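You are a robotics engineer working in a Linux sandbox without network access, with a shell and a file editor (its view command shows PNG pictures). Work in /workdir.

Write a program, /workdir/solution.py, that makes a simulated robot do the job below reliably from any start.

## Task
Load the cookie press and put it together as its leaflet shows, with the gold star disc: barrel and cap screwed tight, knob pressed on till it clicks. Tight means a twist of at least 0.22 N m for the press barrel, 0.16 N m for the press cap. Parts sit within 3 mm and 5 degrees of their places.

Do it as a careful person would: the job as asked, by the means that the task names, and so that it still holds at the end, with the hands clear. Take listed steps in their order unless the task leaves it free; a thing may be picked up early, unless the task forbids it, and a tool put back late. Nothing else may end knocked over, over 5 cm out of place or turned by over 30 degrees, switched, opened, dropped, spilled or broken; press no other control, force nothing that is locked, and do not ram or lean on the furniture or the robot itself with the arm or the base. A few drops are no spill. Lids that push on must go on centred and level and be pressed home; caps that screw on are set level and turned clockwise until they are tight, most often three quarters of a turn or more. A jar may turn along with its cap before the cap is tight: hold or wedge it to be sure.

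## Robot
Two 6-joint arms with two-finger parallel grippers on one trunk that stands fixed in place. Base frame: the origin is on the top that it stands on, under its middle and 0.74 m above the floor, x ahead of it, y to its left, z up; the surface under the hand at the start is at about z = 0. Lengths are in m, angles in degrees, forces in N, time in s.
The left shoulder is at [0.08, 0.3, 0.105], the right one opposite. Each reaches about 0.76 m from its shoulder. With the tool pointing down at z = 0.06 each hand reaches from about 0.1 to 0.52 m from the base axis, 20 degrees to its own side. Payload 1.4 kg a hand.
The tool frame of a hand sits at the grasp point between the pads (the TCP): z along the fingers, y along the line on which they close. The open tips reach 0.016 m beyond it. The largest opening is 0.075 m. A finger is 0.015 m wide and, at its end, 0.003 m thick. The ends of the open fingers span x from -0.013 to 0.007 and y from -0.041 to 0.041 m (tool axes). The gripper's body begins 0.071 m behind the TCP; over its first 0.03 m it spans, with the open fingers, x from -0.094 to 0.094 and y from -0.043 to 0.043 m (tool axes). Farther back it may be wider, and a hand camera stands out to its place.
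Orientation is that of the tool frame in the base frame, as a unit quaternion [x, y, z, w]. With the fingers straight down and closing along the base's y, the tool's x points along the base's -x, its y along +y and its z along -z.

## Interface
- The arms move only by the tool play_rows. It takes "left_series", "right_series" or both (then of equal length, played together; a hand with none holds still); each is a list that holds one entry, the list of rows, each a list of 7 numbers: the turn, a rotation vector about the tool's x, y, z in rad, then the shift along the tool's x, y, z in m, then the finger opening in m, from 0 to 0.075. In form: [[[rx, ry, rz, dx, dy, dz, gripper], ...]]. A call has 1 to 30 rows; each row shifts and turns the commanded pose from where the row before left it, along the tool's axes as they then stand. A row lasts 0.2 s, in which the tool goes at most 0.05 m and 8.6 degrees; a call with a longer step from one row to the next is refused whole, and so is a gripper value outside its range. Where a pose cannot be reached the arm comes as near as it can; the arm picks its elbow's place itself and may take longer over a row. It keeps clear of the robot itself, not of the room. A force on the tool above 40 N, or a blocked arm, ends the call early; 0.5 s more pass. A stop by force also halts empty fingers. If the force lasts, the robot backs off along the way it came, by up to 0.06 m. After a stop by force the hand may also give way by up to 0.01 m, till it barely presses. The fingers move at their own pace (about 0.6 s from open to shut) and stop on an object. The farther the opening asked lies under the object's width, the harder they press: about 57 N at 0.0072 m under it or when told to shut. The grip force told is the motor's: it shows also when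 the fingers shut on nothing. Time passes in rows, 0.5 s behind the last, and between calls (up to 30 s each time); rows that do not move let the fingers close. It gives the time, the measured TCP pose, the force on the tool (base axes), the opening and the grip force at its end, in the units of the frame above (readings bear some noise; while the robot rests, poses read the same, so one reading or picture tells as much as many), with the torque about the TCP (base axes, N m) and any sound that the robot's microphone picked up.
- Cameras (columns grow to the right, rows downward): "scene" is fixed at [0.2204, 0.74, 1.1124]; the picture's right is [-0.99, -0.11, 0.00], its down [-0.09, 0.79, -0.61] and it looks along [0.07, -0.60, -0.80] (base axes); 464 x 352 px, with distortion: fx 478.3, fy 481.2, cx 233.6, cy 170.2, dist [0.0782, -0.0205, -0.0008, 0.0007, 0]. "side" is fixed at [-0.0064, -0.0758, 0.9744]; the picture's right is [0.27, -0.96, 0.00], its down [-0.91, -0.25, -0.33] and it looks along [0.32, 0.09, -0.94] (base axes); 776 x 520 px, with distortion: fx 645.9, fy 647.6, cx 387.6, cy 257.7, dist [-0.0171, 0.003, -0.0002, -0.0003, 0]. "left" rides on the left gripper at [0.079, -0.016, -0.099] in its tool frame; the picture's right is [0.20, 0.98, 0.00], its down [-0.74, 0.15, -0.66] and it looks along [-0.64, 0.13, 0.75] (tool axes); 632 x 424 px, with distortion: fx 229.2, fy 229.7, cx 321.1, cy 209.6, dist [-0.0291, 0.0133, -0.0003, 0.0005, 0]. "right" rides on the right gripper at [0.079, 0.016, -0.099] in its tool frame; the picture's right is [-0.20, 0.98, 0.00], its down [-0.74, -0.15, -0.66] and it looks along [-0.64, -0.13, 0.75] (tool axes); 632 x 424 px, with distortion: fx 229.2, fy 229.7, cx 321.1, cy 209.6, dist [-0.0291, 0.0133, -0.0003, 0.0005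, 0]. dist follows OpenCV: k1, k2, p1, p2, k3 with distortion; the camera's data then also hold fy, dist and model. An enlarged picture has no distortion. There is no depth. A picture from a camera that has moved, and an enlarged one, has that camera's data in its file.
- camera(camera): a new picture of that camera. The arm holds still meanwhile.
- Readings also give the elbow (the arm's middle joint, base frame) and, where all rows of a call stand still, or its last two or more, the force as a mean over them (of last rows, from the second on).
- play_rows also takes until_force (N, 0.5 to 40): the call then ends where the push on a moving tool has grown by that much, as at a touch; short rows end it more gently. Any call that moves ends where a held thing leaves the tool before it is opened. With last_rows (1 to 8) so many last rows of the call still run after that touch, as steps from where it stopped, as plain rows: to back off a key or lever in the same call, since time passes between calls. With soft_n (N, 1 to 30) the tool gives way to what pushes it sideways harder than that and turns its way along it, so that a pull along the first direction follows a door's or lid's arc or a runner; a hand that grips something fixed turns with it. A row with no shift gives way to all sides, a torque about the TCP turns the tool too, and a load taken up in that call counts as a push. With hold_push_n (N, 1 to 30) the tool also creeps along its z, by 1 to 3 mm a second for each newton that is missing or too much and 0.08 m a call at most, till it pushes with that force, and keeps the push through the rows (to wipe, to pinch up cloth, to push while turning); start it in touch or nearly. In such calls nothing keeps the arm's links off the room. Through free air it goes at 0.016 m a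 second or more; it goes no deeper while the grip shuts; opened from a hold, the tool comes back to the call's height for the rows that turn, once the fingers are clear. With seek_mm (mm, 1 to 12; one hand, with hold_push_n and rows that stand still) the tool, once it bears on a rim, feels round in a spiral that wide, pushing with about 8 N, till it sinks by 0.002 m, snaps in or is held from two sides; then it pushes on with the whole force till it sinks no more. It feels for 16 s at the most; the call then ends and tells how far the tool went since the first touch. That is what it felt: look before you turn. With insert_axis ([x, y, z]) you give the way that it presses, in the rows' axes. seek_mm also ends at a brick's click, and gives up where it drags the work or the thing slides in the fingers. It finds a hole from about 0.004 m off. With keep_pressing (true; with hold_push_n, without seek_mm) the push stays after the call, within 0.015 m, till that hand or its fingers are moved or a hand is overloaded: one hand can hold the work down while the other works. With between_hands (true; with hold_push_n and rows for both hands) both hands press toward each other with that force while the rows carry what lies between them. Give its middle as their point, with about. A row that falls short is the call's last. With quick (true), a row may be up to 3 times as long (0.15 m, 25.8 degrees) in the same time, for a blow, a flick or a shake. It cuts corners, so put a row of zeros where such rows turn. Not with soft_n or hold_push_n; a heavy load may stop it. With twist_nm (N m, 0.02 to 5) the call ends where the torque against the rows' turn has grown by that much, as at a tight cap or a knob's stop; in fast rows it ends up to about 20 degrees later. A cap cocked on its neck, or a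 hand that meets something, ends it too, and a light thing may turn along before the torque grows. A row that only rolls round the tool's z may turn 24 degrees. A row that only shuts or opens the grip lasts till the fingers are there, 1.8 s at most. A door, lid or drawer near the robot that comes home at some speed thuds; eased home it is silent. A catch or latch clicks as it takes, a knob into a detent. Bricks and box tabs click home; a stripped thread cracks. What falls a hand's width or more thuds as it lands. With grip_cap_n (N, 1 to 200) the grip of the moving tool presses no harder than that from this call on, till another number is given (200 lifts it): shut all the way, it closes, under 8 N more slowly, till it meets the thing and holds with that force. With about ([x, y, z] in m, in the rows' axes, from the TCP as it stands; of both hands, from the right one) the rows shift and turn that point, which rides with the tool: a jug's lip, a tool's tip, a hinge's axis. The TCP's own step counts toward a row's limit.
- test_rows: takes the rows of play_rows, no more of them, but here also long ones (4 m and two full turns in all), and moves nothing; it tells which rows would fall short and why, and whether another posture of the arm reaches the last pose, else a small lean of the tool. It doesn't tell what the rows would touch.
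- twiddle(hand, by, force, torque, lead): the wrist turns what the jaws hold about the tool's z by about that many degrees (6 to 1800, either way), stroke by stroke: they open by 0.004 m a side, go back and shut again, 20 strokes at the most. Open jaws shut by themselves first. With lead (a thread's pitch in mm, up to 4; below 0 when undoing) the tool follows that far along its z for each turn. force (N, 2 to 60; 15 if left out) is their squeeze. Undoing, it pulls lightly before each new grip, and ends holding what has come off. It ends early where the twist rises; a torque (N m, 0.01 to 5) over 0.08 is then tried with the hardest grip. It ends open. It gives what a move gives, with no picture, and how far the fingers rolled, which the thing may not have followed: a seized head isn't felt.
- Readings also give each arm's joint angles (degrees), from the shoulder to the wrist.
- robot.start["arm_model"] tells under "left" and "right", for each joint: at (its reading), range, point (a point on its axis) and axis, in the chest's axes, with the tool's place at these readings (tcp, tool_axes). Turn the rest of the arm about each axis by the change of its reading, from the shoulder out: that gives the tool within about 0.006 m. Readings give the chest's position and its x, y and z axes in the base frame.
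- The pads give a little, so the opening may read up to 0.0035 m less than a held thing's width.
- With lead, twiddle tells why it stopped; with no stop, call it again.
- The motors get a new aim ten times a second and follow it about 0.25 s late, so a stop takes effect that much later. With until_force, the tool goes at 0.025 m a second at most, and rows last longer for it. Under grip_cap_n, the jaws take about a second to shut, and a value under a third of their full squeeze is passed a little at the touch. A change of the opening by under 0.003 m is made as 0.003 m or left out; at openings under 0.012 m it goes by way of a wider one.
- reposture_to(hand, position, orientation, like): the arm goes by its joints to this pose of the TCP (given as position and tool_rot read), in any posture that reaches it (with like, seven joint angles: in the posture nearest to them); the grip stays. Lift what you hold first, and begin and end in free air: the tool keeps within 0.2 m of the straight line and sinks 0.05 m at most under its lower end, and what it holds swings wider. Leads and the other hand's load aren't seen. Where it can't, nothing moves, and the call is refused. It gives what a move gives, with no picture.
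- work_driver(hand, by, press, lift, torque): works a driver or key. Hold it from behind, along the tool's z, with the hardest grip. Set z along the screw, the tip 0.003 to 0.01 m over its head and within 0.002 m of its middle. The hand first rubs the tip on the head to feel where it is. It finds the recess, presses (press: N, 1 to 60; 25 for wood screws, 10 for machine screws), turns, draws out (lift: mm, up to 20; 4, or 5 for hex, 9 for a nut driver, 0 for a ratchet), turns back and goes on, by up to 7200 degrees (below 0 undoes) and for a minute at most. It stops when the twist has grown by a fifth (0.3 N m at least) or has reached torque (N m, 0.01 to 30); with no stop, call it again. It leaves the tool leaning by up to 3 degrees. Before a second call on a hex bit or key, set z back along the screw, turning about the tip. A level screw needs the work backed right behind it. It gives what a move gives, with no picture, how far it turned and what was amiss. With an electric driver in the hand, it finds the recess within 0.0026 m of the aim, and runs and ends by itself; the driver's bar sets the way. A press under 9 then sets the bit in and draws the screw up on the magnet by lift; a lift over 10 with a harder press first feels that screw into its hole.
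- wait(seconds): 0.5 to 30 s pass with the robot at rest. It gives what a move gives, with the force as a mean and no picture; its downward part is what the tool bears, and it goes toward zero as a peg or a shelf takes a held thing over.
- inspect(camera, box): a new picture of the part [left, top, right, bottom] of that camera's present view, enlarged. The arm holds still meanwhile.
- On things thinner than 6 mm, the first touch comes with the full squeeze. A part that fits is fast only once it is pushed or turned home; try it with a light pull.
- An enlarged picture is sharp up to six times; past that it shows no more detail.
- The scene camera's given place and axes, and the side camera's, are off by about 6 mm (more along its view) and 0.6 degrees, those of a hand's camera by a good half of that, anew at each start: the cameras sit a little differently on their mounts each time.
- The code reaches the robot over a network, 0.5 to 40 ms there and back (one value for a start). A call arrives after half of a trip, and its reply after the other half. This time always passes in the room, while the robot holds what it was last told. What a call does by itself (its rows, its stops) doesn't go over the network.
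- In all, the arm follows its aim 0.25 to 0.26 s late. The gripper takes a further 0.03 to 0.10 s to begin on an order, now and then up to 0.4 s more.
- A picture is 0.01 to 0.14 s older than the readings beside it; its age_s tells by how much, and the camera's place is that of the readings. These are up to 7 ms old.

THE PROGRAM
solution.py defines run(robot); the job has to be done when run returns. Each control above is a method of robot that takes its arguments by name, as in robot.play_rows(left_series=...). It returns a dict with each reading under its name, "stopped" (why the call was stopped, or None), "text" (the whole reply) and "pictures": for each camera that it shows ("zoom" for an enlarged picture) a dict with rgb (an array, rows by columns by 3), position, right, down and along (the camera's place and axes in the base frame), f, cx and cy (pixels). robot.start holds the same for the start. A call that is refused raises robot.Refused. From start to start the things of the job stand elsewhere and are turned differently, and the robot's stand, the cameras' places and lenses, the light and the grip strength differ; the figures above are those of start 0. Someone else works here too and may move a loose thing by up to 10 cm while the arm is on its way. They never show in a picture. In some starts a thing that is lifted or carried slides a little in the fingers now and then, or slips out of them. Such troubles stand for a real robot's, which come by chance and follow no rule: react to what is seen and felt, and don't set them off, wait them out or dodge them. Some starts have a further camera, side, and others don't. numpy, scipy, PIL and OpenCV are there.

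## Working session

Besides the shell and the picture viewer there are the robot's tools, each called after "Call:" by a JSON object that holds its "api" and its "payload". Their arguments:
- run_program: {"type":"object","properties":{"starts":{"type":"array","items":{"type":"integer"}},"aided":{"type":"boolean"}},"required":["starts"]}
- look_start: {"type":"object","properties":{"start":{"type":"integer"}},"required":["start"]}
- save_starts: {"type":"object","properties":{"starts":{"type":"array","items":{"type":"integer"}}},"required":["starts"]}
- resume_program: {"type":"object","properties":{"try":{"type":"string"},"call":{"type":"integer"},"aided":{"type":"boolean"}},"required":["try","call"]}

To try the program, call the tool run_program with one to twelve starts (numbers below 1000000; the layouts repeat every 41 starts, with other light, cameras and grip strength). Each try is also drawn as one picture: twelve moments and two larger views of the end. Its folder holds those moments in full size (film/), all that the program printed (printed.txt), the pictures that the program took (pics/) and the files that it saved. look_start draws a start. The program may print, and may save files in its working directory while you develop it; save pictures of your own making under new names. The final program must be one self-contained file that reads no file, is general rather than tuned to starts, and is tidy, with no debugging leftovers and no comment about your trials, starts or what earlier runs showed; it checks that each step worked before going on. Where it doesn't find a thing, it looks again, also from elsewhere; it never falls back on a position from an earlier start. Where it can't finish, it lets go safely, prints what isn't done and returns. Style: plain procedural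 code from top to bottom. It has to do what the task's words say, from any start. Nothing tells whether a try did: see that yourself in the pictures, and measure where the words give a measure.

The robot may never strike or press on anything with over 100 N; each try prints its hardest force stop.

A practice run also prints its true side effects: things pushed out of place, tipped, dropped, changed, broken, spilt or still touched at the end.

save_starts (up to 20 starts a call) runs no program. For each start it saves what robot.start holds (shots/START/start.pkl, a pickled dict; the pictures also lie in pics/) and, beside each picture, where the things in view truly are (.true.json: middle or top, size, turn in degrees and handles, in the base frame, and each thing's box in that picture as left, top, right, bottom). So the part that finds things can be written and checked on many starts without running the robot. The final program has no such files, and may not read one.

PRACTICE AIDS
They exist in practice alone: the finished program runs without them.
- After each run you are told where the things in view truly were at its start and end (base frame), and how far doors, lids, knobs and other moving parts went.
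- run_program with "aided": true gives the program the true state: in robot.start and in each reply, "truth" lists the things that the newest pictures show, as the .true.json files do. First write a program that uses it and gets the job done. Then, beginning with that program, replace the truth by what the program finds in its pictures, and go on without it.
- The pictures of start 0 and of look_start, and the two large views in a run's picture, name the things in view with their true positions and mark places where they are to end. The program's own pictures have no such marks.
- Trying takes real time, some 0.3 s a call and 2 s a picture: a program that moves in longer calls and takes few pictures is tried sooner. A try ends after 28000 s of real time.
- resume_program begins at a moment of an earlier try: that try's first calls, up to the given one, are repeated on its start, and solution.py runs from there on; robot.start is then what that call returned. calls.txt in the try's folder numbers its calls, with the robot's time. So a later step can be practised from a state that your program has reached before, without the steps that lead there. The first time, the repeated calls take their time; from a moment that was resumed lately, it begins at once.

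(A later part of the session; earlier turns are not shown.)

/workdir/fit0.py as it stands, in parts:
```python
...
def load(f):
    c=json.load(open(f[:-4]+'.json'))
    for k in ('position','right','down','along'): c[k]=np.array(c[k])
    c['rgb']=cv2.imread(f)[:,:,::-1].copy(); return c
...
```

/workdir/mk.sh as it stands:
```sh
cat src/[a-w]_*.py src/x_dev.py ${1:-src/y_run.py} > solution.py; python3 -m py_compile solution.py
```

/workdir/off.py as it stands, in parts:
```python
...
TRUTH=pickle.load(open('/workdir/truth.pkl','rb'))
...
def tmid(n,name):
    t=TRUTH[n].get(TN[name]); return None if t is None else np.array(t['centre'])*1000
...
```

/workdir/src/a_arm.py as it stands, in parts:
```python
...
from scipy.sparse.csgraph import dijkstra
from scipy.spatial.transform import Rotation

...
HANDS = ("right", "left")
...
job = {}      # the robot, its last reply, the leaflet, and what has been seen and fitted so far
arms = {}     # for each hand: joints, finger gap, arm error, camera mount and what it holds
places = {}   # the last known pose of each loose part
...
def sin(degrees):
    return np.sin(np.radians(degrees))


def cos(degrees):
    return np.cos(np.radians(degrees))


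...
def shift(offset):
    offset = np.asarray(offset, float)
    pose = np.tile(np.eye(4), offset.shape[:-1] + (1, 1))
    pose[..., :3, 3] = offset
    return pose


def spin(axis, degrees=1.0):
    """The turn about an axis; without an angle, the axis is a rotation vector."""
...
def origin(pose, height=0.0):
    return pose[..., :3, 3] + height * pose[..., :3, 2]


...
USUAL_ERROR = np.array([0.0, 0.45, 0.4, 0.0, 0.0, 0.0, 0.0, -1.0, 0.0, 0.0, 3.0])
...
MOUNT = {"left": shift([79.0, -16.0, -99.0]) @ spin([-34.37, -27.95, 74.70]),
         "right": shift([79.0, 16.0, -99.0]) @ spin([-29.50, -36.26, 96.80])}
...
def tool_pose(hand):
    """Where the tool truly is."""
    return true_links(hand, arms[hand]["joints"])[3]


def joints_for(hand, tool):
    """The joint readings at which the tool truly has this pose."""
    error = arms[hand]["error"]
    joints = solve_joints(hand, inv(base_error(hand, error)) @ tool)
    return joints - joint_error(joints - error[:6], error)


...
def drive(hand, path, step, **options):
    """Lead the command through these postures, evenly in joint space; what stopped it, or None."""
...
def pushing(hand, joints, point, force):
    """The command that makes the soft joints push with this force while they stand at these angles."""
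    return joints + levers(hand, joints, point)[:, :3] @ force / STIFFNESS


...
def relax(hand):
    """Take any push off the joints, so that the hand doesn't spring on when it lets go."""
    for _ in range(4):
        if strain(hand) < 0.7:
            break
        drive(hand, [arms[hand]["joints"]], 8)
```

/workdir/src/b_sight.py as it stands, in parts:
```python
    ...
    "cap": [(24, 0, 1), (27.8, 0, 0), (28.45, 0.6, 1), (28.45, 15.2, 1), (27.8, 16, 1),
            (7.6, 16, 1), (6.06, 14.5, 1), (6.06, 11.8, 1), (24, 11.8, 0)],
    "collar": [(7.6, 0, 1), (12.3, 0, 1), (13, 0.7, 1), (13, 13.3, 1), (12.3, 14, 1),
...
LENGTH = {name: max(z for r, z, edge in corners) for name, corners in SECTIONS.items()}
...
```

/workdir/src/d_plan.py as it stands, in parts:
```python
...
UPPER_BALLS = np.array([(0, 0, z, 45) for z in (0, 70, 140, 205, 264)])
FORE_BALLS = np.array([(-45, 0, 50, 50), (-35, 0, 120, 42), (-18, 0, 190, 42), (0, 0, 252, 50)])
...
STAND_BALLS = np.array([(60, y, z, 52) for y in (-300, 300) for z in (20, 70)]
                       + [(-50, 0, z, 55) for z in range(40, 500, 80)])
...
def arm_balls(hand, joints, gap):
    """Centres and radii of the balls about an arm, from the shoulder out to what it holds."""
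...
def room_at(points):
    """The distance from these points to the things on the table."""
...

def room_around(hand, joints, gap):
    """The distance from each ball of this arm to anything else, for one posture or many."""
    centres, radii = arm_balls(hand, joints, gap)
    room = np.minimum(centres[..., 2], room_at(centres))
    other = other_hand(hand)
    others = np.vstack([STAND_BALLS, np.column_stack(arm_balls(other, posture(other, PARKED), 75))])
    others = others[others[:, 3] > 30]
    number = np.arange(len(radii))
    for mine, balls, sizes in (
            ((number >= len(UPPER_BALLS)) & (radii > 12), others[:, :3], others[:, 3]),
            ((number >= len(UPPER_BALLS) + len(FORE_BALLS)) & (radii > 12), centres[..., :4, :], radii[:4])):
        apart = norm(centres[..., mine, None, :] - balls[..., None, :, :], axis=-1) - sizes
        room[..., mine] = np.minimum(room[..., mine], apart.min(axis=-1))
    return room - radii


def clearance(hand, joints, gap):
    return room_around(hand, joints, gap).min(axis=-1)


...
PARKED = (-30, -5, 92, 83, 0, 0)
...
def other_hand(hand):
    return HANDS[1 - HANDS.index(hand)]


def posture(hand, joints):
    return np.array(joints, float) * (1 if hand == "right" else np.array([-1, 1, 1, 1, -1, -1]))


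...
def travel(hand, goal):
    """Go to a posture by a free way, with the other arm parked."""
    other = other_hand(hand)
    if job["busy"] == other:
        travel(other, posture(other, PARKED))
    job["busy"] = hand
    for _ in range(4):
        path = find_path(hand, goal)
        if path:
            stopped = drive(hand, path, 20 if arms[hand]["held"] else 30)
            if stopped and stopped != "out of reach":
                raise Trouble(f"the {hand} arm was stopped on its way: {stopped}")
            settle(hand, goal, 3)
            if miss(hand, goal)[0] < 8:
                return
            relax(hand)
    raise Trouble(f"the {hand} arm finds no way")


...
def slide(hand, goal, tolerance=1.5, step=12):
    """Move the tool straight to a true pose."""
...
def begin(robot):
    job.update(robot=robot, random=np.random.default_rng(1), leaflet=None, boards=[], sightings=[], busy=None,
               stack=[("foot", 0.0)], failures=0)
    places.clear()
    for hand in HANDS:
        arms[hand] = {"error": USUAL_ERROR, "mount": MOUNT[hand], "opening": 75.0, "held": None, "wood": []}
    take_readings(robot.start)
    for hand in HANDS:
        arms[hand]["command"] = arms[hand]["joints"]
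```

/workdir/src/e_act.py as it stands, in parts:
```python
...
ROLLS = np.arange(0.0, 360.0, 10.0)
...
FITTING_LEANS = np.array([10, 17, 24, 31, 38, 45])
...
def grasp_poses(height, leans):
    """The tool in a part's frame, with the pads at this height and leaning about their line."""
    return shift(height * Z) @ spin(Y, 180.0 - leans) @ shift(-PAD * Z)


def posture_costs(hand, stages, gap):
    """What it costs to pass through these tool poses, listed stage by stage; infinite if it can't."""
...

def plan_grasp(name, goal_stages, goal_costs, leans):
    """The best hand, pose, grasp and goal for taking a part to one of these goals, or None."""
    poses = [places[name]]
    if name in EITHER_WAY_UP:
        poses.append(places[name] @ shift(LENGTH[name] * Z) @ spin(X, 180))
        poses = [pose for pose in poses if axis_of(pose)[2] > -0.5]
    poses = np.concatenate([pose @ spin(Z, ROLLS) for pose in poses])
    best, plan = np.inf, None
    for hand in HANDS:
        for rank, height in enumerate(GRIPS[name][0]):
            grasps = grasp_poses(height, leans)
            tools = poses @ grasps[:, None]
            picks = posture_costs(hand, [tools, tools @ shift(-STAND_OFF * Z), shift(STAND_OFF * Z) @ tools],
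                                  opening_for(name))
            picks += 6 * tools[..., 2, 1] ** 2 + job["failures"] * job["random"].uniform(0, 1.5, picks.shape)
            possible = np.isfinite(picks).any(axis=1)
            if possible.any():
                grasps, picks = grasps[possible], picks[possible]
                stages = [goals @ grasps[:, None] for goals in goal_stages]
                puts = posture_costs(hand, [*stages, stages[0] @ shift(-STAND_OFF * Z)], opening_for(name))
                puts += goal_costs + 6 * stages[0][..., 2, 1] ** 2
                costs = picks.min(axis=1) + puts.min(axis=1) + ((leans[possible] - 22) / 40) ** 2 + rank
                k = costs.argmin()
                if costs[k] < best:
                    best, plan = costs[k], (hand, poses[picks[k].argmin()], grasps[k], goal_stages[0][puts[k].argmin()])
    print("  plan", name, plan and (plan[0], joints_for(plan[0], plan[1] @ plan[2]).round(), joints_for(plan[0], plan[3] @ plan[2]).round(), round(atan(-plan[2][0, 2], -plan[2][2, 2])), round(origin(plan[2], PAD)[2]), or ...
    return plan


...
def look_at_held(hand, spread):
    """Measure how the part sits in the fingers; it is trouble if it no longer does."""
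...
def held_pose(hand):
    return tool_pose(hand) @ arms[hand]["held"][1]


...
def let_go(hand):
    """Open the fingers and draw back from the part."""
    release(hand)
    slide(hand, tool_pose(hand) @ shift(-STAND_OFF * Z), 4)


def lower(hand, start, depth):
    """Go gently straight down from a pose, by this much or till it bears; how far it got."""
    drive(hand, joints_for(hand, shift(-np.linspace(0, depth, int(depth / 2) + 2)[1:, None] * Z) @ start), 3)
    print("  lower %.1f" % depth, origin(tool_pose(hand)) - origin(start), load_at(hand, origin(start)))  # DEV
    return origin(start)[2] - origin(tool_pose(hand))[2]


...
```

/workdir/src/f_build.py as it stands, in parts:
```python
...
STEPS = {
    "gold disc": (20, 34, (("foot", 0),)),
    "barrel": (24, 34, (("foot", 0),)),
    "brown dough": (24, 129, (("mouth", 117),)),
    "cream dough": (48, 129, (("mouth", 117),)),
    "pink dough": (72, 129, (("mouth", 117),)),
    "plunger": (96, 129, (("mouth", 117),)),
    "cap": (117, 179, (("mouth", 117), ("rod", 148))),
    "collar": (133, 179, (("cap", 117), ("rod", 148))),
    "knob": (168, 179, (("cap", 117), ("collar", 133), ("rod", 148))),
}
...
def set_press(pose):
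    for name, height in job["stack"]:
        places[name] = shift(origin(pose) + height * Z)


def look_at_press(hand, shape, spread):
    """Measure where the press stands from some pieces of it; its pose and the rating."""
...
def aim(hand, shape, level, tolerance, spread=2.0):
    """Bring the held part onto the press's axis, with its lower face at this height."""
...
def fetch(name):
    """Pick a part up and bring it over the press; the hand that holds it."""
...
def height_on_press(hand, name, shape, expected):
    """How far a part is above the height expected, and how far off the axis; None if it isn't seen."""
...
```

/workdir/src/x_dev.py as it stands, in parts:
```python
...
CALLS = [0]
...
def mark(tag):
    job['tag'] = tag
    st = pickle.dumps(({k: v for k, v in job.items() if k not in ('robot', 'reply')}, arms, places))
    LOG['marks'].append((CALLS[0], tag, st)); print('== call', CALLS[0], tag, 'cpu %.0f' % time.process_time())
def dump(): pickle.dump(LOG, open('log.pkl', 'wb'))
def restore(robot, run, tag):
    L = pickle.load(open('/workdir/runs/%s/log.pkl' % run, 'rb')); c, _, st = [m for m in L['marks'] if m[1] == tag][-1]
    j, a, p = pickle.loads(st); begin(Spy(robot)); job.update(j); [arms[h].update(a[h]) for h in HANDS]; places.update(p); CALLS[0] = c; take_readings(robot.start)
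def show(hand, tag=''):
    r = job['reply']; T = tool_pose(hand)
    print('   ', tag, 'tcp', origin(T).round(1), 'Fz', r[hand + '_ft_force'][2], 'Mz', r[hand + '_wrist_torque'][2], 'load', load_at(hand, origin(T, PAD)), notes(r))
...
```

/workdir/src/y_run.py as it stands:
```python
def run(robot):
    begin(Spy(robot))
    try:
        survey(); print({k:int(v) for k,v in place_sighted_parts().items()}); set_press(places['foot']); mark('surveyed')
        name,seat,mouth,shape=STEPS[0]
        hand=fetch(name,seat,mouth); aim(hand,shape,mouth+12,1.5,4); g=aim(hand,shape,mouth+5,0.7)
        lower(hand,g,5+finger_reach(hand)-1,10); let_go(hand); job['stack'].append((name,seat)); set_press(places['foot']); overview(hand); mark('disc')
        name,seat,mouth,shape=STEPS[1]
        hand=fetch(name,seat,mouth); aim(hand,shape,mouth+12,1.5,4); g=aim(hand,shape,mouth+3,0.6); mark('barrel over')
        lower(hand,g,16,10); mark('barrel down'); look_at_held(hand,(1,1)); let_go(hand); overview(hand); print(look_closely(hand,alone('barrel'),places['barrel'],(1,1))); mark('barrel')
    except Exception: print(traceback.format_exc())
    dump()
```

View /workdir/runs/027_start0/film.png

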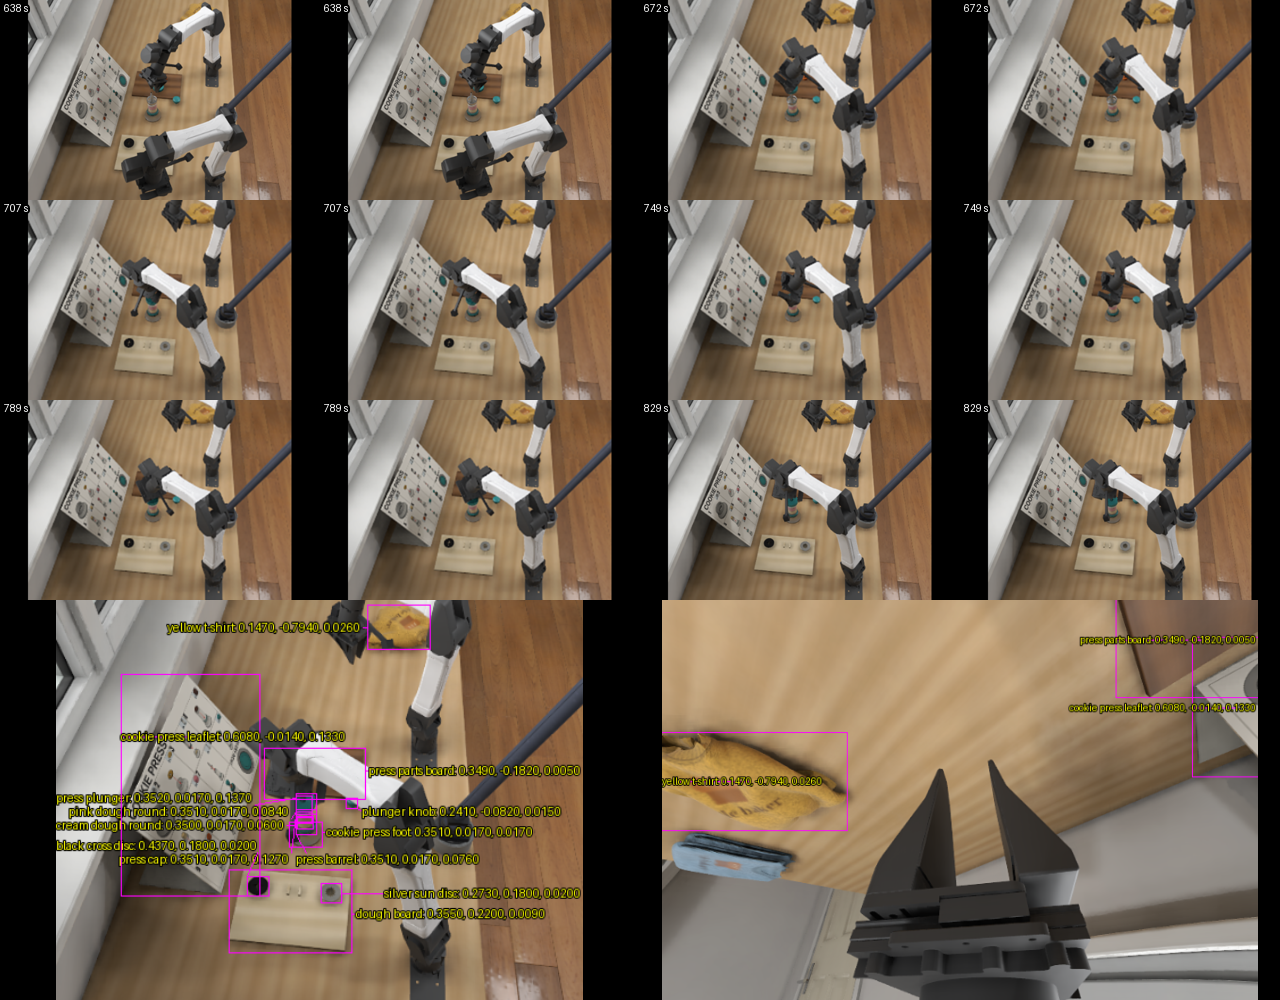

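```bash
cd /workdir && cat > t19.py <<'EOF'
import json,glob,cv2,numpy as np,pickle
T=pickle.load(open('truth.pkl','rb')); ims=[]
for n in range(31):
    f=glob.glob(f'shots/{n}/pics/*scene.png')[0]; im=cv2.imread(f); c=json.load(open(f[:-4]+'.json'))
    if 'cookie press leaflet' not in T[n]: continue
    t=T[n]['cookie press leaflet']; ctr=np.array(t['centre']); a=np.radians(t['yaw']+90); ex=np.array([np.cos(a),np.sin(a),0]); ey=np.array([-np.sin(a),np.cos(a),0])
    o=ctr*[1,1,0]-0.0965*ex; up=np.sin(np.radians(28))*ex+np.cos(np.radians(28))*np.array([0,0,1])
    best=None
    for cam in ('side','scene'):
        g=glob.glob(f'shots/{n}/pics/*{cam}.png')
        if not g: continue
        im=cv2.imread(g[0]); c=json.load(open(g[0][:-4]+'.json'))
        u,v=np.meshgrid(np.linspace(.215,-.215,300),np.linspace(.3,0,200)); P=o+u[...,None]*ey+v[...,None]*up-c['position']
        z=P@c['along']; m=np.float32(np.stack([c['cx']+c['f']*(P@c['right'])/z,c['cy']+c['f']*(P@c['down'])/z],-1))
        best=cv2.remap(im,m,None,cv2.INTER_CUBIC); break
    cv2.putText(best,str(n),(3,14),0,.5,(0,0,255)); ims.append(best)
ims=ims[:30]; cv2.imwrite('my/m.png',np.vstack([np.hstack(ims[i:i+6]) for i in range(0,30,6)]))
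EOF
python3 t19.py
```

```text
(no output)
```

View /workdir/my/m.png

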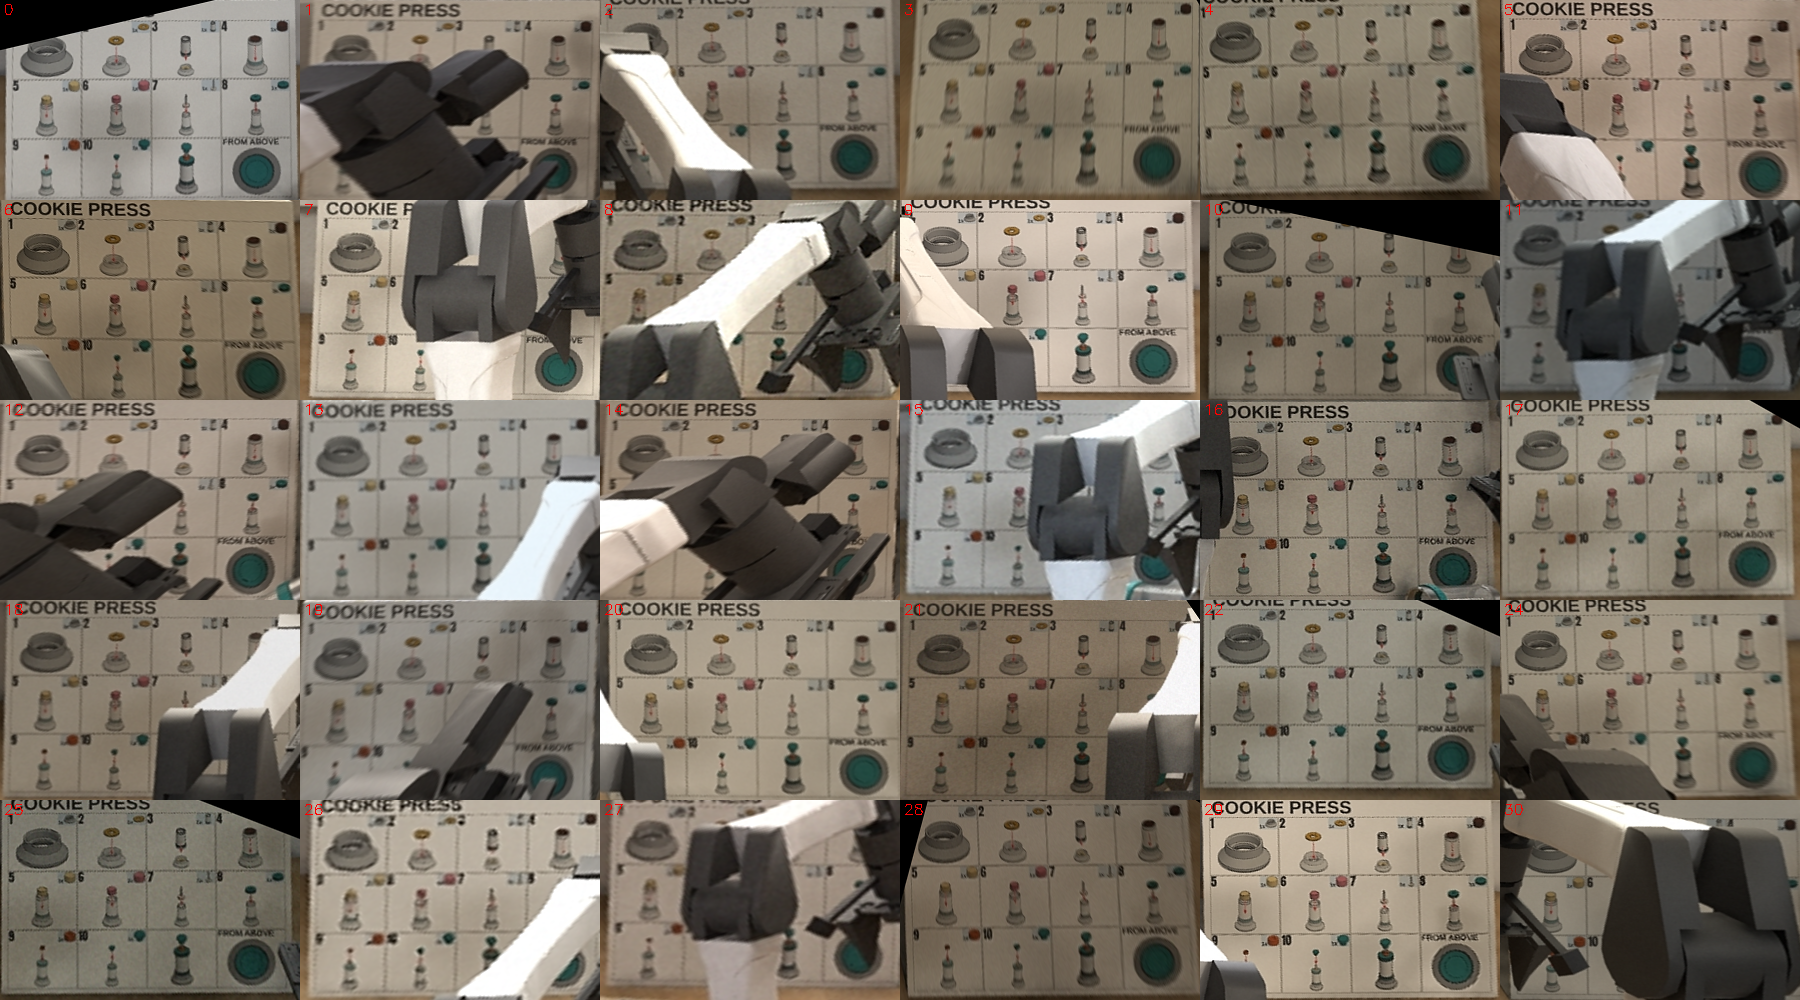

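```bash
cd /workdir && python3 - <<'EOF'
s=open('src/f_build.py').read()
s=s.replace('''    "cap": (117, 179, (("mouth", 117), ("rod", 148))),
    "collar": (133, 179, (("cap", 117), ("rod", 148))),
    "knob": (168, 179, (("cap", 117), ("collar", 133), ("rod", 148))),''','''    "cap": (119, 179, (("mouth", 117), ("rod", 148))),
    "collar": (135, 179, (("cap", 119), ("rod", 148))),
    "knob": (168, 179, (("cap", 119), ("collar", 135), ("rod", 148))),''')
open('src/f_build.py','w').write(s)
s=open('src/b_sight.py').read()
s=s.replace("(6.06, 11.8, 1), (24, 11.8, 0)]","(6.06, 11.6, 1), (7.6, 10, 1), (24, 10, 0)]")
open('src/b_sight.py','w').write(s)
EOF
cat > e7.py <<'EOF'
def run(robot):
    restore(robot,'027_start0','cap'); job['stack'][-1]=('cap',119); set_press(shift([0,8,0])@places['foot'])
    try:
        name='collar'; seat,mouth,shape=STEPS[name]
        hand=fetch(name); aim(hand,shape,mouth+12,1.5,4); g=aim(hand,shape,mouth+3,1.0); mark('collar over')
        lower(hand,g,mouth+3-seat+2); show(hand); let_go(hand)
        job['stack'].append((name,seat)); set_press(places['foot']); height_on_press(hand,name,(("cap",119),),seat); mark(name)
        name='knob'; seat,mouth,shape=STEPS[name]
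        hand=fetch(name); aim(hand,shape,mouth+12,1.5,4); g=aim(hand,shape,mouth+3,0.6); mark('knob over')
        for k in range(1,8):
            drive(hand,[joints_for(hand,shift(-2.5*k*Z)@g)],3); show(hand,k)
        print(origin(look_at_held(hand,(1,1.5)))); print(origin(look_at_press(hand,shape,1)[0]))
        mark('knob on')
    except Exception: print(traceback.format_exc())
    dump()
EOF
sh mk.sh e7.py
```

```text
(no output)
```

Call:
{"api": "resume_program", "payload": {"try": "027_start0", "call": 878}}

```text
start 0: the program ran to its end; ended at 914 s after 94 calls; force stops 0; side effects: press knob is still touched; picture: runs/028_start0/film.png
truly, at the start (base frame, m): cookie press foot middle [0.348, -0.004, 0.017], turned -41.0 degrees; gold star disc middle [0.355, 0.18, 0.02], turned -90.0 degrees; brown dough round middle [0.489, 0.265, 0.019], turned -69.0 degrees; cream dough round middle [0.387, 0.241, 0.022], turned -175.0 degrees; pink dough round middle [0.454, -0.054, 0.012], turned -29.0 degrees; press plunger middle [0.492, -0.292, 0.042], turned 124.0 degrees; orange stop collar middle [0.313, -0.225, 0.017], turned -96.0 degrees; press barrel middle [0.426, -0.222, 0.036], turned 176.0 degrees; press cap middle [0.341, -0.157, 0.018], turned 19.0 degrees; plunger knob middle [0.241, -0.082, 0.015], turned 135.0 degrees; dough board middle [0.355, 0.22, 0.009], turned -90.0 degrees; black cross disc middle [0.437, 0.18, 0.02], turned -90.0 degrees; press parts board middle [0.349, -0.182, 0.005], turned -90.0 degrees; silver sun disc middle [0.273, 0.18, 0.02], turned -90.0 degrees; cookie press leaflet middle [0.608, -0.014, 0.133], turned -92.0 degrees
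truly, at the end (base frame, m): cookie press foot middle [0.351, 0.017, 0.017], turned -134.0 degrees; cream dough round middle [0.35, 0.017, 0.06], turned 132.0 degrees; pink dough round middle [0.351, 0.017, 0.084], turned -34.0 degrees; press plunger middle [0.352, 0.017, 0.137], turned 143.0 degrees; orange stop collar middle [0.352, 0.017, 0.142], turned -97.0 degrees; press barrel middle [0.351, 0.017, 0.076], turned -90.0 degrees; press cap middle [0.351, 0.017, 0.127], turned -149.0 degrees; plunger knob middle [0.353, 0.016, 0.184], turned 177.0 degrees; silver sun disc middle [0.273, 0.18, 0.02], turned -90.0 degrees; black cross disc middle [0.437, 0.18, 0.02], turned -90.0 degrees; cookie press leaflet middle [0.608, -0.014, 0.133], turned -92.0 degrees; press parts board middle [0.349, -0.182, 0.005], turned -90.0 degrees; dough board middle [0.355, 0.22, 0.009], turned -90.0 degrees; yellow t-shirt middle [0.147, -0.794, 0.026], its own corners (two of the hem, then the upper outer ends) [[0.033, -0.815, 0.002], [0.114, -0.815, 0.001], [0.165, -0.737, 0.004], [0.151, -0.799, 0.027]], the middle of its top edge [0.058, -0.759, 0.004], 23% lying open
  plan collar ('left', array([-66.,  46.,  67.,  28.,  -6., -17.]), array([-42.,   2., 101.,  38.,   9.,   3.]), -38, 12, array([351.,  14., 140.])) 4.1
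  see collar 0.82 [ 0.23 -0.84  1.42] 0.4
  see collar 0.78 [0.35 0.11 0.18] 0.1
  held collar 0.86 [ 6.68  0.46 17.19] [-0.61  0.   -0.79] was [ 7.97  0.02 16.04] gap 24.6
  aim 191 0.73 [  0.44  -0.19 -10.13] 0.51 press [352.16  14.43   1.98] [0.26 0.12]
  aim 191 0.72 [-0.78 -0.29  1.87] 0.2 press [351.04  14.03   1.15] [ 0.27 -0.13]
  aim 182 0.74 [-0.61 -0.35 -7.46] 0.23 press [351.23  13.95   0.83] [0.32 0.04]
  aim 182 0.73 [-0.38 -0.35  0.83] 0.16 press [351.08  13.98   1.12] [ 0.28 -0.02]
== call 922 collar over cpu 5
  lower 49.0 [  2.49   0.34 -46.77] [-0.62 -0.99 -0.75 -0.   -0.17  0.21]
     tcp [349.8  18.2 154. ] Fz 1.8 Mz 0.05 load [-0.26 -0.78 -0.81  0.01 -0.15  0.19] 
  height collar 0.59 0.71 [  0.01  -0.91 135.47] [ -0.42  -0.91 135.25] 0.2
== call 931 collar cpu 6
  plan knob ('left', array([-61.,  17., 110.,  21.,  16.,  14.]), array([-44.,   9.,  81.,  57.,   2.,  -7.]), -31, 20, array([351.,  14., 169.])) 2.6
  see knob 0.72 [-1.21 -0.7   2.19] 0.7
  see knob 0.68 [-0.17 -0.28  0.08] 0.1
  held knob 0.72 [10.18  0.4  26.12] [-0.52  0.01 -0.85] was [10.72 -0.92 25.49] gap 37.0
  aim 191 0.65 [-0.07 -0.85 -9.88] 0.18 press [351.7   14.98   1.82] [ 0.35 -0.33]
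  aim 191 0.62 [ 0.15 -0.78  0.63] 0.18 press [351.    14.22   2.52] [ 0.8  -0.34]
  aim 182 0.64 [-0.1  -0.74 -8.38] 0.21 press [350.83  14.23   2.51] [ 0.61 -0.31]
  aim 182 0.62 [ 0.04 -0.17 -0.62] 0.25 press [350.88  14.27   2.47] [ 0.66 -0.3 ]
== call 963 knob over cpu 11
    1 tcp [348.1  17.6 209.5] Fz 2.7 Mz -0.01 load [-0.03 -0.35 -0.26  0.01 -0.06  0.03] 
    2 tcp [348.2  17.4 207.1] Fz -0.4 Mz -0.03 load [-0.03 -0.32 -0.26  0.   -0.05  0.03] 
    3 tcp [349.1  17.6 204.7] Fz 1.7 Mz 0.04 load [-0.21 -0.39 -0.26  0.01 -0.07  0.04] 
    4 tcp [349.   17.6 201.8] Fz 1.9 Mz 0.01 load [-0.23 -0.34 -0.13  0.03 -0.08  0.05] 
    5 tcp [349.6  17.5 199. ] Fz -3.5 Mz 0.04 load [-0.45 -0.45 -0.02  0.07 -0.14  0.15] 
    6 tcp [350.1  17.1 198.3] Fz 0.9 Mz 0.04 load [-0.33 -0.58 -0.61  0.04 -0.16  0.15] 
    7 tcp [350.2  16.9 197.9] Fz 2.6 Mz 0.03 load [-0.18 -0.67 -1.22  0.05 -0.14  0.14] 
[353.58  14.55 170.89]
[349.89  15.68   2.21]
== call 972 knob on cpu 11
```

```bash
cd /workdir && cat > e7.py <<'EOF'
def run(robot):
    restore(robot,'028_start0','knob on'); hand=job['busy']
    try:
        q=arms[hand]['joints'].copy(); c=origin(held_pose(hand))
        for F in range(2,31,2):
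            drive(hand,[pushing(hand,q,c,-F*Z)],3); show(hand,F)
            if 'click' in job['reply']['text']: print({k:v for k,v in job['reply'].items() if not k.startswith(('left','right','chest','text','pictures'))}); break
        relax(hand); show(hand,'relaxed'); mark('knob pressed')
        let_go(hand); height_on_press(hand,'knob',(("cap",119),("collar",135)),168)
    except Exception: print(traceback.format_exc())
    dump()
EOF
sh mk.sh e7.py
```

```text
(no output)
```

Call:
{"api": "resume_program", "payload": {"try": "028_start0", "call": 972}}

```text
start 0: the program ran to its end; ended at 942 s after 25 calls; force stops 0; side effects: press berry broken; picture: runs/029_start0/film.png
truly, at the start (base frame, m): cookie press foot middle [0.348, -0.004, 0.017], turned -41.0 degrees; gold star disc middle [0.355, 0.18, 0.02], turned -90.0 degrees; brown dough round middle [0.489, 0.265, 0.019], turned -69.0 degrees; cream dough round middle [0.387, 0.241, 0.022], turned -175.0 degrees; pink dough round middle [0.454, -0.054, 0.012], turned -29.0 degrees; press plunger middle [0.492, -0.292, 0.042], turned 124.0 degrees; orange stop collar middle [0.313, -0.225, 0.017], turned -96.0 degrees; press barrel middle [0.426, -0.222, 0.036], turned 176.0 degrees; press cap middle [0.341, -0.157, 0.018], turned 19.0 degrees; plunger knob middle [0.241, -0.082, 0.015], turned 135.0 degrees; dough board middle [0.355, 0.22, 0.009], turned -90.0 degrees; black cross disc middle [0.437, 0.18, 0.02], turned -90.0 degrees; press parts board middle [0.349, -0.182, 0.005], turned -90.0 degrees; silver sun disc middle [0.273, 0.18, 0.02], turned -90.0 degrees; cookie press leaflet middle [0.608, -0.014, 0.133], turned -92.0 degrees
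truly, at the end (base frame, m): cookie press foot middle [0.351, 0.017, 0.017], turned -134.0 degrees; brown dough round middle [0.352, 0.017, 0.036], turned -141.0 degrees; cream dough round middle [0.351, 0.016, 0.06], turned 132.0 degrees; pink dough round middle [0.351, 0.017, 0.082], turned -34.0 degrees; press plunger middle [0.351, 0.016, 0.133], turned 143.0 degrees; orange stop collar middle [0.352, 0.017, 0.142], turned -98.0 degrees; press barrel middle [0.351, 0.017, 0.076], turned -90.0 degrees; press cap middle [0.351, 0.017, 0.127], turned -149.0 degrees; plunger knob middle [0.351, 0.016, 0.179], turned 177.0 degrees; silver sun disc middle [0.273, 0.18, 0.02], turned -90.0 degrees; black cross disc middle [0.437, 0.18, 0.02], turned -90.0 degrees; dough board middle [0.355, 0.22, 0.009], turned -90.0 degrees; cookie press leaflet middle [0.608, -0.014, 0.133], turned -92.0 degrees; press parts board middle [0.349, -0.182, 0.005], turned -90.0 degrees; yellow t-shirt middle [0.147, -0.794, 0.026], its own corners (two of the hem, then the upper outer ends) [[0.033, -0.815, 0.002], [0.114, -0.815, 0.001], [0.165, -0.737, 0.004], [0.151, -0.799, 0.027]], the middle of its top edge [0.058, -0.759, 0.004], 23% lying open
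    2 tcp [350.6  18.2 197.5] Fz 1.7 Mz -0.01 load [-0.2  -0.33 -1.95  0.06 -0.05  0.1 ] 
    4 tcp [349.7  18.6 194.9] Fz 0.5 Mz -0.01 load [-0.21 -0.26 -3.32  0.05 -0.09  0.11] 
    6 tcp [349.3  18.6 193.5] Fz 3.1 Mz -0.02 load [-0.32 -0.1  -4.88  0.06 -0.08  0.11] 
    8 tcp [349.8  19.3 191.5] Fz 3.3 Mz 0.07 load [-0.73 -0.04 -6.18  0.11 -0.1   0.15] 
    10 tcp [349.4  19.2 191.3] Fz 7.7 Mz 0.04 load [-0.69  0.02 -8.16  0.09 -0.09  0.14] 
    12 tcp [348.4  18.3 190.4] Fz 10.5 Mz -0.01 load [-0.63  0.34 -9.86  0.05 -0.04  0.12] 
    14 tcp [348.7  19.6 189.5] Fz 10.5 Mz 0.01 load [ -0.84   0.18 -11.69   0.08  -0.08   0.14] 
    16 tcp [348.2  20.2 188.1] Fz 13.1 Mz 0.0 load [ -1.02   0.24 -13.29   0.1   -0.07   0.16] 
    18 tcp [348.   20.5 186.2] Fz 11.2 Mz 0.0 load [ -1.24   0.47 -14.68   0.11  -0.06   0.14] 
    20 tcp [346.3  19.2 185.6] Fz 15.7 Mz -0.01 load [ -1.03   0.79 -16.67   0.05  -0.05   0.13] 
    22 tcp [347.2  20.8 183.9] Fz 16.5 Mz 0.02 load [ -1.52   0.71 -18.13   0.1   -0.07   0.16] 
    24 tcp [346.9  20.5 185.1] Fz 19.3 Mz 0.01 load [ -1.35   0.7  -20.6    0.08  -0.06   0.15] heard: snap
    26 tcp [346.8  21.1 184.6] Fz 21.5 Mz 0.04 load [ -1.5    0.69 -22.52   0.09  -0.07   0.15] 
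    28 tcp [346.8  20.9 181.8] Fz 22.8 Mz 0.02 load [ -1.97   1.1  -23.58   0.09  -0.08   0.17] 
    30 tcp [346.9  21.  180.2] Fz 23.6 Mz 0.03 load [ -2.3    1.3  -25.09   0.09  -0.08   0.19] 
    relaxed tcp [351.6  19.7 193.4] Fz 1.1 Mz 0.05 load [-0.12 -0.19 -0.06  0.06 -0.07  0.06] 
== call 990 knob pressed cpu 1
  height knob 0.73 0.71 [  0.     0.54 163.91] [ -1.03   0.55 163.23] 0.8
```

```bash
cd /workdir && grep -l heard runs/*/printed.txt; grep -h -i "heard" runs/*/calls.txt | head; cat > e7.py <<'EOF'
def run(robot):
    restore(robot,'028_start0','knob on'); hand=job['busy']
    try:
        q=arms[hand]['joints'].copy(); c=origin(held_pose(hand))
        for F in range(2,21,2):
            drive(hand,[pushing(hand,q,c,-F*Z)],3)
            if 'heard' in job['reply']['text']: print(F,job['reply']['text'][-200:])
        show(hand,F); relax(hand); show(hand,'relaxed'); mark('knob pressed')
        slide(hand,shift(14*Z)@tool_pose(hand),3); show(hand,'lifted')
    except Exception: print(traceback.format_exc())
    dump()
EOF
sh mk.sh e7.py; python3 - <<'EOF'
import pickle,glob
for d in sorted(glob.glob('/workdir/runs/0[12]*/log.pkl')):
    L=pickle.load(open(d,'rb'))
    if isinstance(L,dict):
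        for c,k,kw,r in L.get('plays',[]):
            if 'heard' in r.get('text',''): print(d,c,r.get('heard'),[l for l in r['text'].split('\n') if 'heard' in l])
EOF
```

```text
runs/029_start0/printed.txt
/workdir/runs/024_start0/log.pkl 523 thud ['heard: thud']
/workdir/runs/029_start0/log.pkl 984 snap ['heard: snap']
```

Call:
{"api": "resume_program", "payload": {"try": "028_start0", "call": 972}}

```text
start 0: the program ran to its end; ended at 930 s after 12 calls; force stops 0; side effects: press berry broken; press knob is still touched; picture: runs/030_start0/film.png
truly, at the start (base frame, m): cookie press foot middle [0.348, -0.004, 0.017], turned -41.0 degrees; gold star disc middle [0.355, 0.18, 0.02], turned -90.0 degrees; brown dough round middle [0.489, 0.265, 0.019], turned -69.0 degrees; cream dough round middle [0.387, 0.241, 0.022], turned -175.0 degrees; pink dough round middle [0.454, -0.054, 0.012], turned -29.0 degrees; press plunger middle [0.492, -0.292, 0.042], turned 124.0 degrees; orange stop collar middle [0.313, -0.225, 0.017], turned -96.0 degrees; press barrel middle [0.426, -0.222, 0.036], turned 176.0 degrees; press cap middle [0.341, -0.157, 0.018], turned 19.0 degrees; plunger knob middle [0.241, -0.082, 0.015], turned 135.0 degrees; dough board middle [0.355, 0.22, 0.009], turned -90.0 degrees; black cross disc middle [0.437, 0.18, 0.02], turned -90.0 degrees; press parts board middle [0.349, -0.182, 0.005], turned -90.0 degrees; silver sun disc middle [0.273, 0.18, 0.02], turned -90.0 degrees; cookie press leaflet middle [0.608, -0.014, 0.133], turned -92.0 degrees
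truly, at the end (base frame, m): cookie press foot middle [0.351, 0.017, 0.017], turned -134.0 degrees; brown dough round middle [0.352, 0.017, 0.036], turned -141.0 degrees; cream dough round middle [0.35, 0.017, 0.06], turned 133.0 degrees; pink dough round middle [0.351, 0.017, 0.082], turned -34.0 degrees; press plunger middle [0.351, 0.017, 0.134], turned 143.0 degrees; orange stop collar middle [0.352, 0.017, 0.142], turned -97.0 degrees; press barrel middle [0.351, 0.017, 0.076], turned -90.0 degrees; press cap middle [0.351, 0.017, 0.127], turned -149.0 degrees; plunger knob middle [0.352, 0.018, 0.194], turned 176.0 degrees; silver sun disc middle [0.273, 0.18, 0.02], turned -90.0 degrees; black cross disc middle [0.437, 0.18, 0.02], turned -90.0 degrees; cookie press leaflet middle [0.608, -0.014, 0.133], turned -92.0 degrees; dough board middle [0.355, 0.22, 0.009], turned -90.0 degrees; press parts board middle [0.349, -0.182, 0.005], turned -90.0 degrees; yellow t-shirt middle [0.147, -0.794, 0.026], its own corners (two of the hem, then the upper outer ends) [[0.033, -0.815, 0.002], [0.114, -0.815, 0.001], [0.165, -0.737, 0.004], [0.151, -0.799, 0.027]], the middle of its top edge [0.058, -0.759, 0.004], 23% lying open
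    20 tcp [346.8  19.7 185.5] Fz 16.9 Mz 0.05 load [ -1.13   0.73 -16.63   0.05  -0.06   0.12] 
    relaxed tcp [350.1  17.1 191.8] Fz -2.5 Mz -0.07 load [-0.15 -0.15 -1.68  0.04 -0.06  0.09] 
== call 983 knob pressed cpu 1
    lifted tcp [350.2  18.4 207.5] Fz -3.0 Mz 0.0 load [-0.05 -0.46 -0.58  0.09 -0.05  0.12]
```

```bash
cd /workdir
python3 - <<'EOF'
s=open('src/d_plan.py').read()
a=s.index('def room_around('); b=s.index('def clearance(')
s=s[:a]+'''def room_around(hand, joints, gap):
    """The distance from each ball of this arm to anything else, for one posture or many."""
    centres, radii = arm_balls(hand, joints, gap)
    room = np.minimum(centres[..., 2], room_at(centres))
    other = other_hand(hand)
    others = np.vstack([STAND_BALLS, np.column_stack(arm_balls(other, arms[other]["post"], arms[other]["gap"]))])
    upper, fore = len(UPPER_BALLS), len(UPPER_BALLS) + len(FORE_BALLS)
    apart = cdist(centres[..., upper:, :].reshape(-1, 3), others[:, :3]) - others[:, 3]
    room[..., upper:] = np.minimum(room[..., upper:], apart.min(axis=1).reshape(room[..., upper:].shape))
    own = norm(centres[..., fore:, None, :] - centres[..., None, :upper - 1, :], axis=-1) - radii[:upper - 1]
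    room[..., fore:] = np.minimum(room[..., fore:], own.min(axis=-1))
    return room - radii


'''+s[b:]
s=s.replace('''    """Go to a posture by a free way, with the other arm parked."""''','''    """Go to a posture by a free way, with the other arm at its post."""''')
s=s.replace('''        travel(other, posture(other, PARKED))
''','''        travel(other, arms[other]["post"])
''')
s=s.replace('''stack=[("foot", 0.0)]''','''stack={"foot": 0.0}''').replace('''"held": None, "wood": []}''','''"held": None,
                      "wood": [], "post": posture(hand, PARKED)}''')
open('src/d_plan.py','w').write(s)
s=open('src/a_arm.py').read()
s=s.replace("from scipy.spatial.transform","from scipy.spatial.distance import cdist\nfrom scipy.spatial.transform")
open('src/a_arm.py','w').write(s)
s=open('src/f_build.py').read()
s=s.replace('for name, height in job["stack"]:','for name, height in job["stack"].items():')
open('src/f_build.py','w').write(s)
s=open('src/e_act.py').read()
s=s.replace('def plan_grasp(name, goal_stages, goal_costs, leans):','def plan_grasp(name, goal_stages, goal_costs, leans, hands=HANDS):').replace('''    best, plan = np.inf, None
    for hand in HANDS:''','''    best, plan = np.inf, None
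    for hand in hands:''')
open('src/e_act.py','w').write(s)
s=open('src/x_dev.py').read()
s=s.replace("places.update(p); CALLS","places.update(p); job['stack'] = dict(job['stack']); CALLS")
open('src/x_dev.py','w').write(s)
EOF
cat >> off.py <<'EOF'
def scene(n):
    """places from the truth, with the press built up to the collar"""
    job.clear(); places.clear(); T=TRUTH[n]; job.update(random=np.random.default_rng(0),boards=[],failures=0,busy=None,stack={'foot':0,'barrel':24,'plunger':96,'cap':119,'collar':135})
    for h in HANDS: arms[h]=dict(opening=75,gap=75,error=USUAL_ERROR.copy(),mount=MOUNT[h],held=None,post=posture(h,PARKED),joints=posture(h,PARKED))
    t=T['cookie press leaflet']; job['leaflet']=shift(np.array(t['centre'])*[1000,1000,0])@spin(Z,t['yaw']+90)@shift(-96.5*X)@spin(Y,28)
    for b in ('dough board','press parts board'):
        if T.get(b): job['boards'].append(shift(np.array(T[b]['centre'])*[1000,1000,0])@spin(Z,T[b]['yaw']+90))
    for k in ('silver disc','black disc','knob','foot'):
        if tmid(n,k) is not None: places[k]=shift(tmid(n,k)-LENGTH[k]/2*Z)
    set_press(places['foot'])
EOF
cat > t20.py <<'EOF'
from off import *
import builtins,io,contextlib
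LE=np.array([74,82,90,98])
for n in range(31):
    scene(n); t0=time.time()
    press=shift(origin(places['foot']))@spin(Z,ROLLS); out=[]
    for B in HANDS:
        A=other_hand(B); job['stack']['plunger']=115; set_press(places['foot'])
        for h in HANDS: arms[h].update(post=posture(h,PARKED),gap=40)
        P=(press@grasp_poses(158,LE)[:,None]); c=posture_costs(B,[P,P@shift(-45*Z)],40)+((LE[:,None]-88)/12)**2
        P=P.reshape(-1,4,4); c=c.ravel(); res=[]
        for k in np.argsort(c)[:24:2]:
            if not np.isfinite(c[k]): break
            arms[B]['post']=joints_for(B,P[k])
            L=press@grasp_poses(178+19,np.array([17,24,31,38,45,52,60]))[:,None]
            ca=posture_costs(A,[L,L@shift(-45*Z)],30).min()
            G=press@shift(187*Z)
            with contextlib.redirect_stdout(io.StringIO()) as f: plan=plan_grasp('knob',[G,shift(33*Z)@G],0,FITTING_LEANS,[A]) if 'knob' in places else None
            ck=float(f.getvalue().split()[-1]) if 'knob' in places else np.inf
            res.append((c[k]+ca+min(ck,99),c[k],ca,ck,LE[k//36],*arms[B]['post']))
        out.append(B[0]+' %d '%np.isfinite(c).sum()+(str(np.array(min(res))[1:].round(0)) if res else '-'))
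    print(n,origin(places['foot'])[:2],tmid(n,'knob')[:2] if 'knob' in places else None,' | '.join(out),'%.0fs'%(time.time()-t0))
EOF
python3 t20.py | sed 's/  */ /g; s/\. / /g'
```

```text
0 [348 -4.] [241 -82.] r 36 [ 4 1 5 90 26 1 145 -57 -55 1.] | l 39 [ 4 1 4 90 -27 2 144 -57 53 -1.] 3s
1 [310 -78.] [ 439 -374.] r 29 [ 4 2 inf 82 19 -27 154 -25 -51 -9.] | l 43 [ 4 2 3 90 -36 14 130 -56 64 -1.] 2s
2 [338 23.] [ 180 -115.] r 42 [ 4 1 3 90 28 7 138 -57 -63 1.] | l 36 [ 4 1 4 90 -27 -8 153 -56 43 -1.] 3s
3 [387 31.] [ 169 -150.] r 44 [ 3 1 4 90 28 11 133 -56 -52 1.] | l 42 [ 4 1 5 90 -18 7 139 -57 63 -1.] 2s
4 [372 39.] [ 447 -293.] r 43 [ 3 2 inf 90 46 1 144 -57 -4 1.] | l 42 [ 4 1 4 90 -26 -7 152 -56 34 -1.] 2s
5 [315 -41.] [ 144 -201.] r 34 [ 4 1 4 90 21 -9 154 -56 -59 1.] | l 40 [ 4 1 7 90 -33 5 141 -57 58 -1.] 2s
6 [393 -17.] [ 299 -300.] r 42 [ 3 1 inf 90 24 4 142 -57 -47 1.] | l 44 [ 3 1 4 90 -26 11 133 -56 55 -1.] 2s
7 [246 -68.] None r 22 [ 4 2 inf 82 23 -38 158 -17 -57 -11.] | l 37 [ 4 2 inf 90 -52 -7 152 -56 29 -1.] 0s
8 [259 -31.] [ 424 -336.] r 28 [ 4 2 inf 82 32 -28 155 -26 -48 -8.] | l 36 [ 4 2 3 90 -38 -6 152 -57 52 -1.] 2s
9 [283 -7.] [ 349 -339.] r 34 [ 4 2 inf 82 34 -18 150 -31 -47 -8.] | l 35 [ 4 1 4 90 -35 -11 155 -56 46 -1.] 2s
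10 [327 -54.] [ 270 -165.] r 33 [ 4 2 inf 82 23 -20 150 -30 -47 -8.] | l 42 [ 3 1 4 90 -34 8 137 -57 57 -1.] 2s
11 [278 -62.] [ 139 -220.] r 27 [ 5 2 4 82 17 -10 134 16 -81 -49.] | l 42 [ 3 2 inf 90 -45 -3 149 -57 35 -1.] 1s
12 [ 349 -110.] [ 432 -228.] r 32 [ 4 2 inf 82 13 -25 153 -28 -48 -8.] | l 48 [ 3 1 3 90 -39 18 124 -54 51 -1.] 2s
13 [375 26.] [ 170 -185.] r 42 [ 3 2 4 82 27 9 123 -27 -63 -14.] | l 42 [ 4 1 5 90 -20 5 141 -57 61 -1.] 2s
14 [255 -96.] [ 393 -140.] r 20 [ 5 2 4 82 14 -38 156 -10 -66 -17.] | l 38 [ 3 2 4 90 -60 -3 148 -57 10 -1.] 2s
15 [325 39.] [272 -62.] r 40 [ 3 1 inf 90 35 2 144 -57 -45 1.] | l 35 [ 4 1 4 90 -21 -7 152 -57 60 -1.] 3s
16 [221 -41.] [ 134 -357.] r 20 [ 4 2 inf 82 36 -41 160 -19 -44 -7.] | l 29 [ 4 2 inf 82 -47 -17 149 -33 43 6.] 1s
17 [324 -58.] [ 332 -167.] r 32 [ 4 2 inf 82 22 -21 151 -30 -48 -8.] | l 42 [ 3 1 4 90 -35 8 137 -57 56 -1.] 2s
18 [356 22.] [ 413 -115.] r 43 [ 3 2 5 90 52 -4 149 -56 12 1.] | l 40 [ 4 1 3 90 -22 1 145 -57 59 -1.] 2s
19 [ 258 -111.] [ 174 -223.] r 19 [ 4 2 inf 82 13 -48 160 -9 -57 -12.] | l 41 [ 3 2 6 90 -61 0 145 -57 9 -1.] 2s
20 [310 -94.] [ 233 -232.] r 28 [ 4 2 inf 82 14 -29 154 -23 -56 -11.] | l 43 [ 4 2 4 90 -38 15 128 -55 62 -1.] 2s
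21 [337 57.] [ 311 -299.] r 43 [ 3 1 inf 90 42 2 144 -57 -29 1.] | l 33 [ 4 1 4 90 -16 -5 151 -57 65 -1.] 2s
22 [315 -59.] [ 287 -230.] r 32 [ 4 2 inf 82 23 -23 152 -29 -47 -8.] | l 40 [ 3 1 4 90 -36 7 138 -57 55 -1.] 2s
23 [ 265 -173.] [ 159 -347.] r 6 [ 6 2 inf 82 -8 -56 160 6 -67 -19.] | l 47 [ 3 2 inf 90 -56 16 127 -54 35 -1.] 1s
24 [382 4.] [387 -95.] r 42 [ 3 1 inf 90 39 -2 148 -57 -11 1.] | l 42 [ 3 1 4 90 -32 -1 147 -57 29 -1.] 2s
25 [394 -61.] [279 -47.] r 38 [ 4 1 4 90 15 1 145 -57 -55 0.] | l 43 [ 3 1 4 90 -32 15 128 -55 49 -1.] 3s
26 [322 -5.] [ 252 -231.] r 37 [ 4 1 inf 90 33 -9 154 -56 -38 1.] | l 40 [ 4 1 4 90 -27 3 143 -58 64 -1.] 2s
27 [342 -50.] [ 207 -339.] r 35 [ 4 1 inf 90 21 -10 155 -56 -49 1.] | l 43 [ 4 1 5 90 -32 10 134 -57 59 -1.] 2s
28 [ 377 -156.] [ 489 -452.] r 33 [ 4 2 inf 82 -0 -19 148 -25 -60 -14.] | l 48 [ 3 1 3 90 -42 27 110 -49 49 -1.] 1s
29 [324 -60.] [ 285 -167.] r 32 [ 4 2 inf 82 22 -21 151 -29 -48 -8.] | l 42 [ 3 1 4 90 -35 9 136 -57 56 -1.] 2s
30 [283 13.] [ 334 -290.] r 35 [ 3 2 inf 82 37 -15 148 -33 -43 -6.] | l 32 [ 4 1 4 90 -31 -14 157 -55 50 -1.] 2s
```

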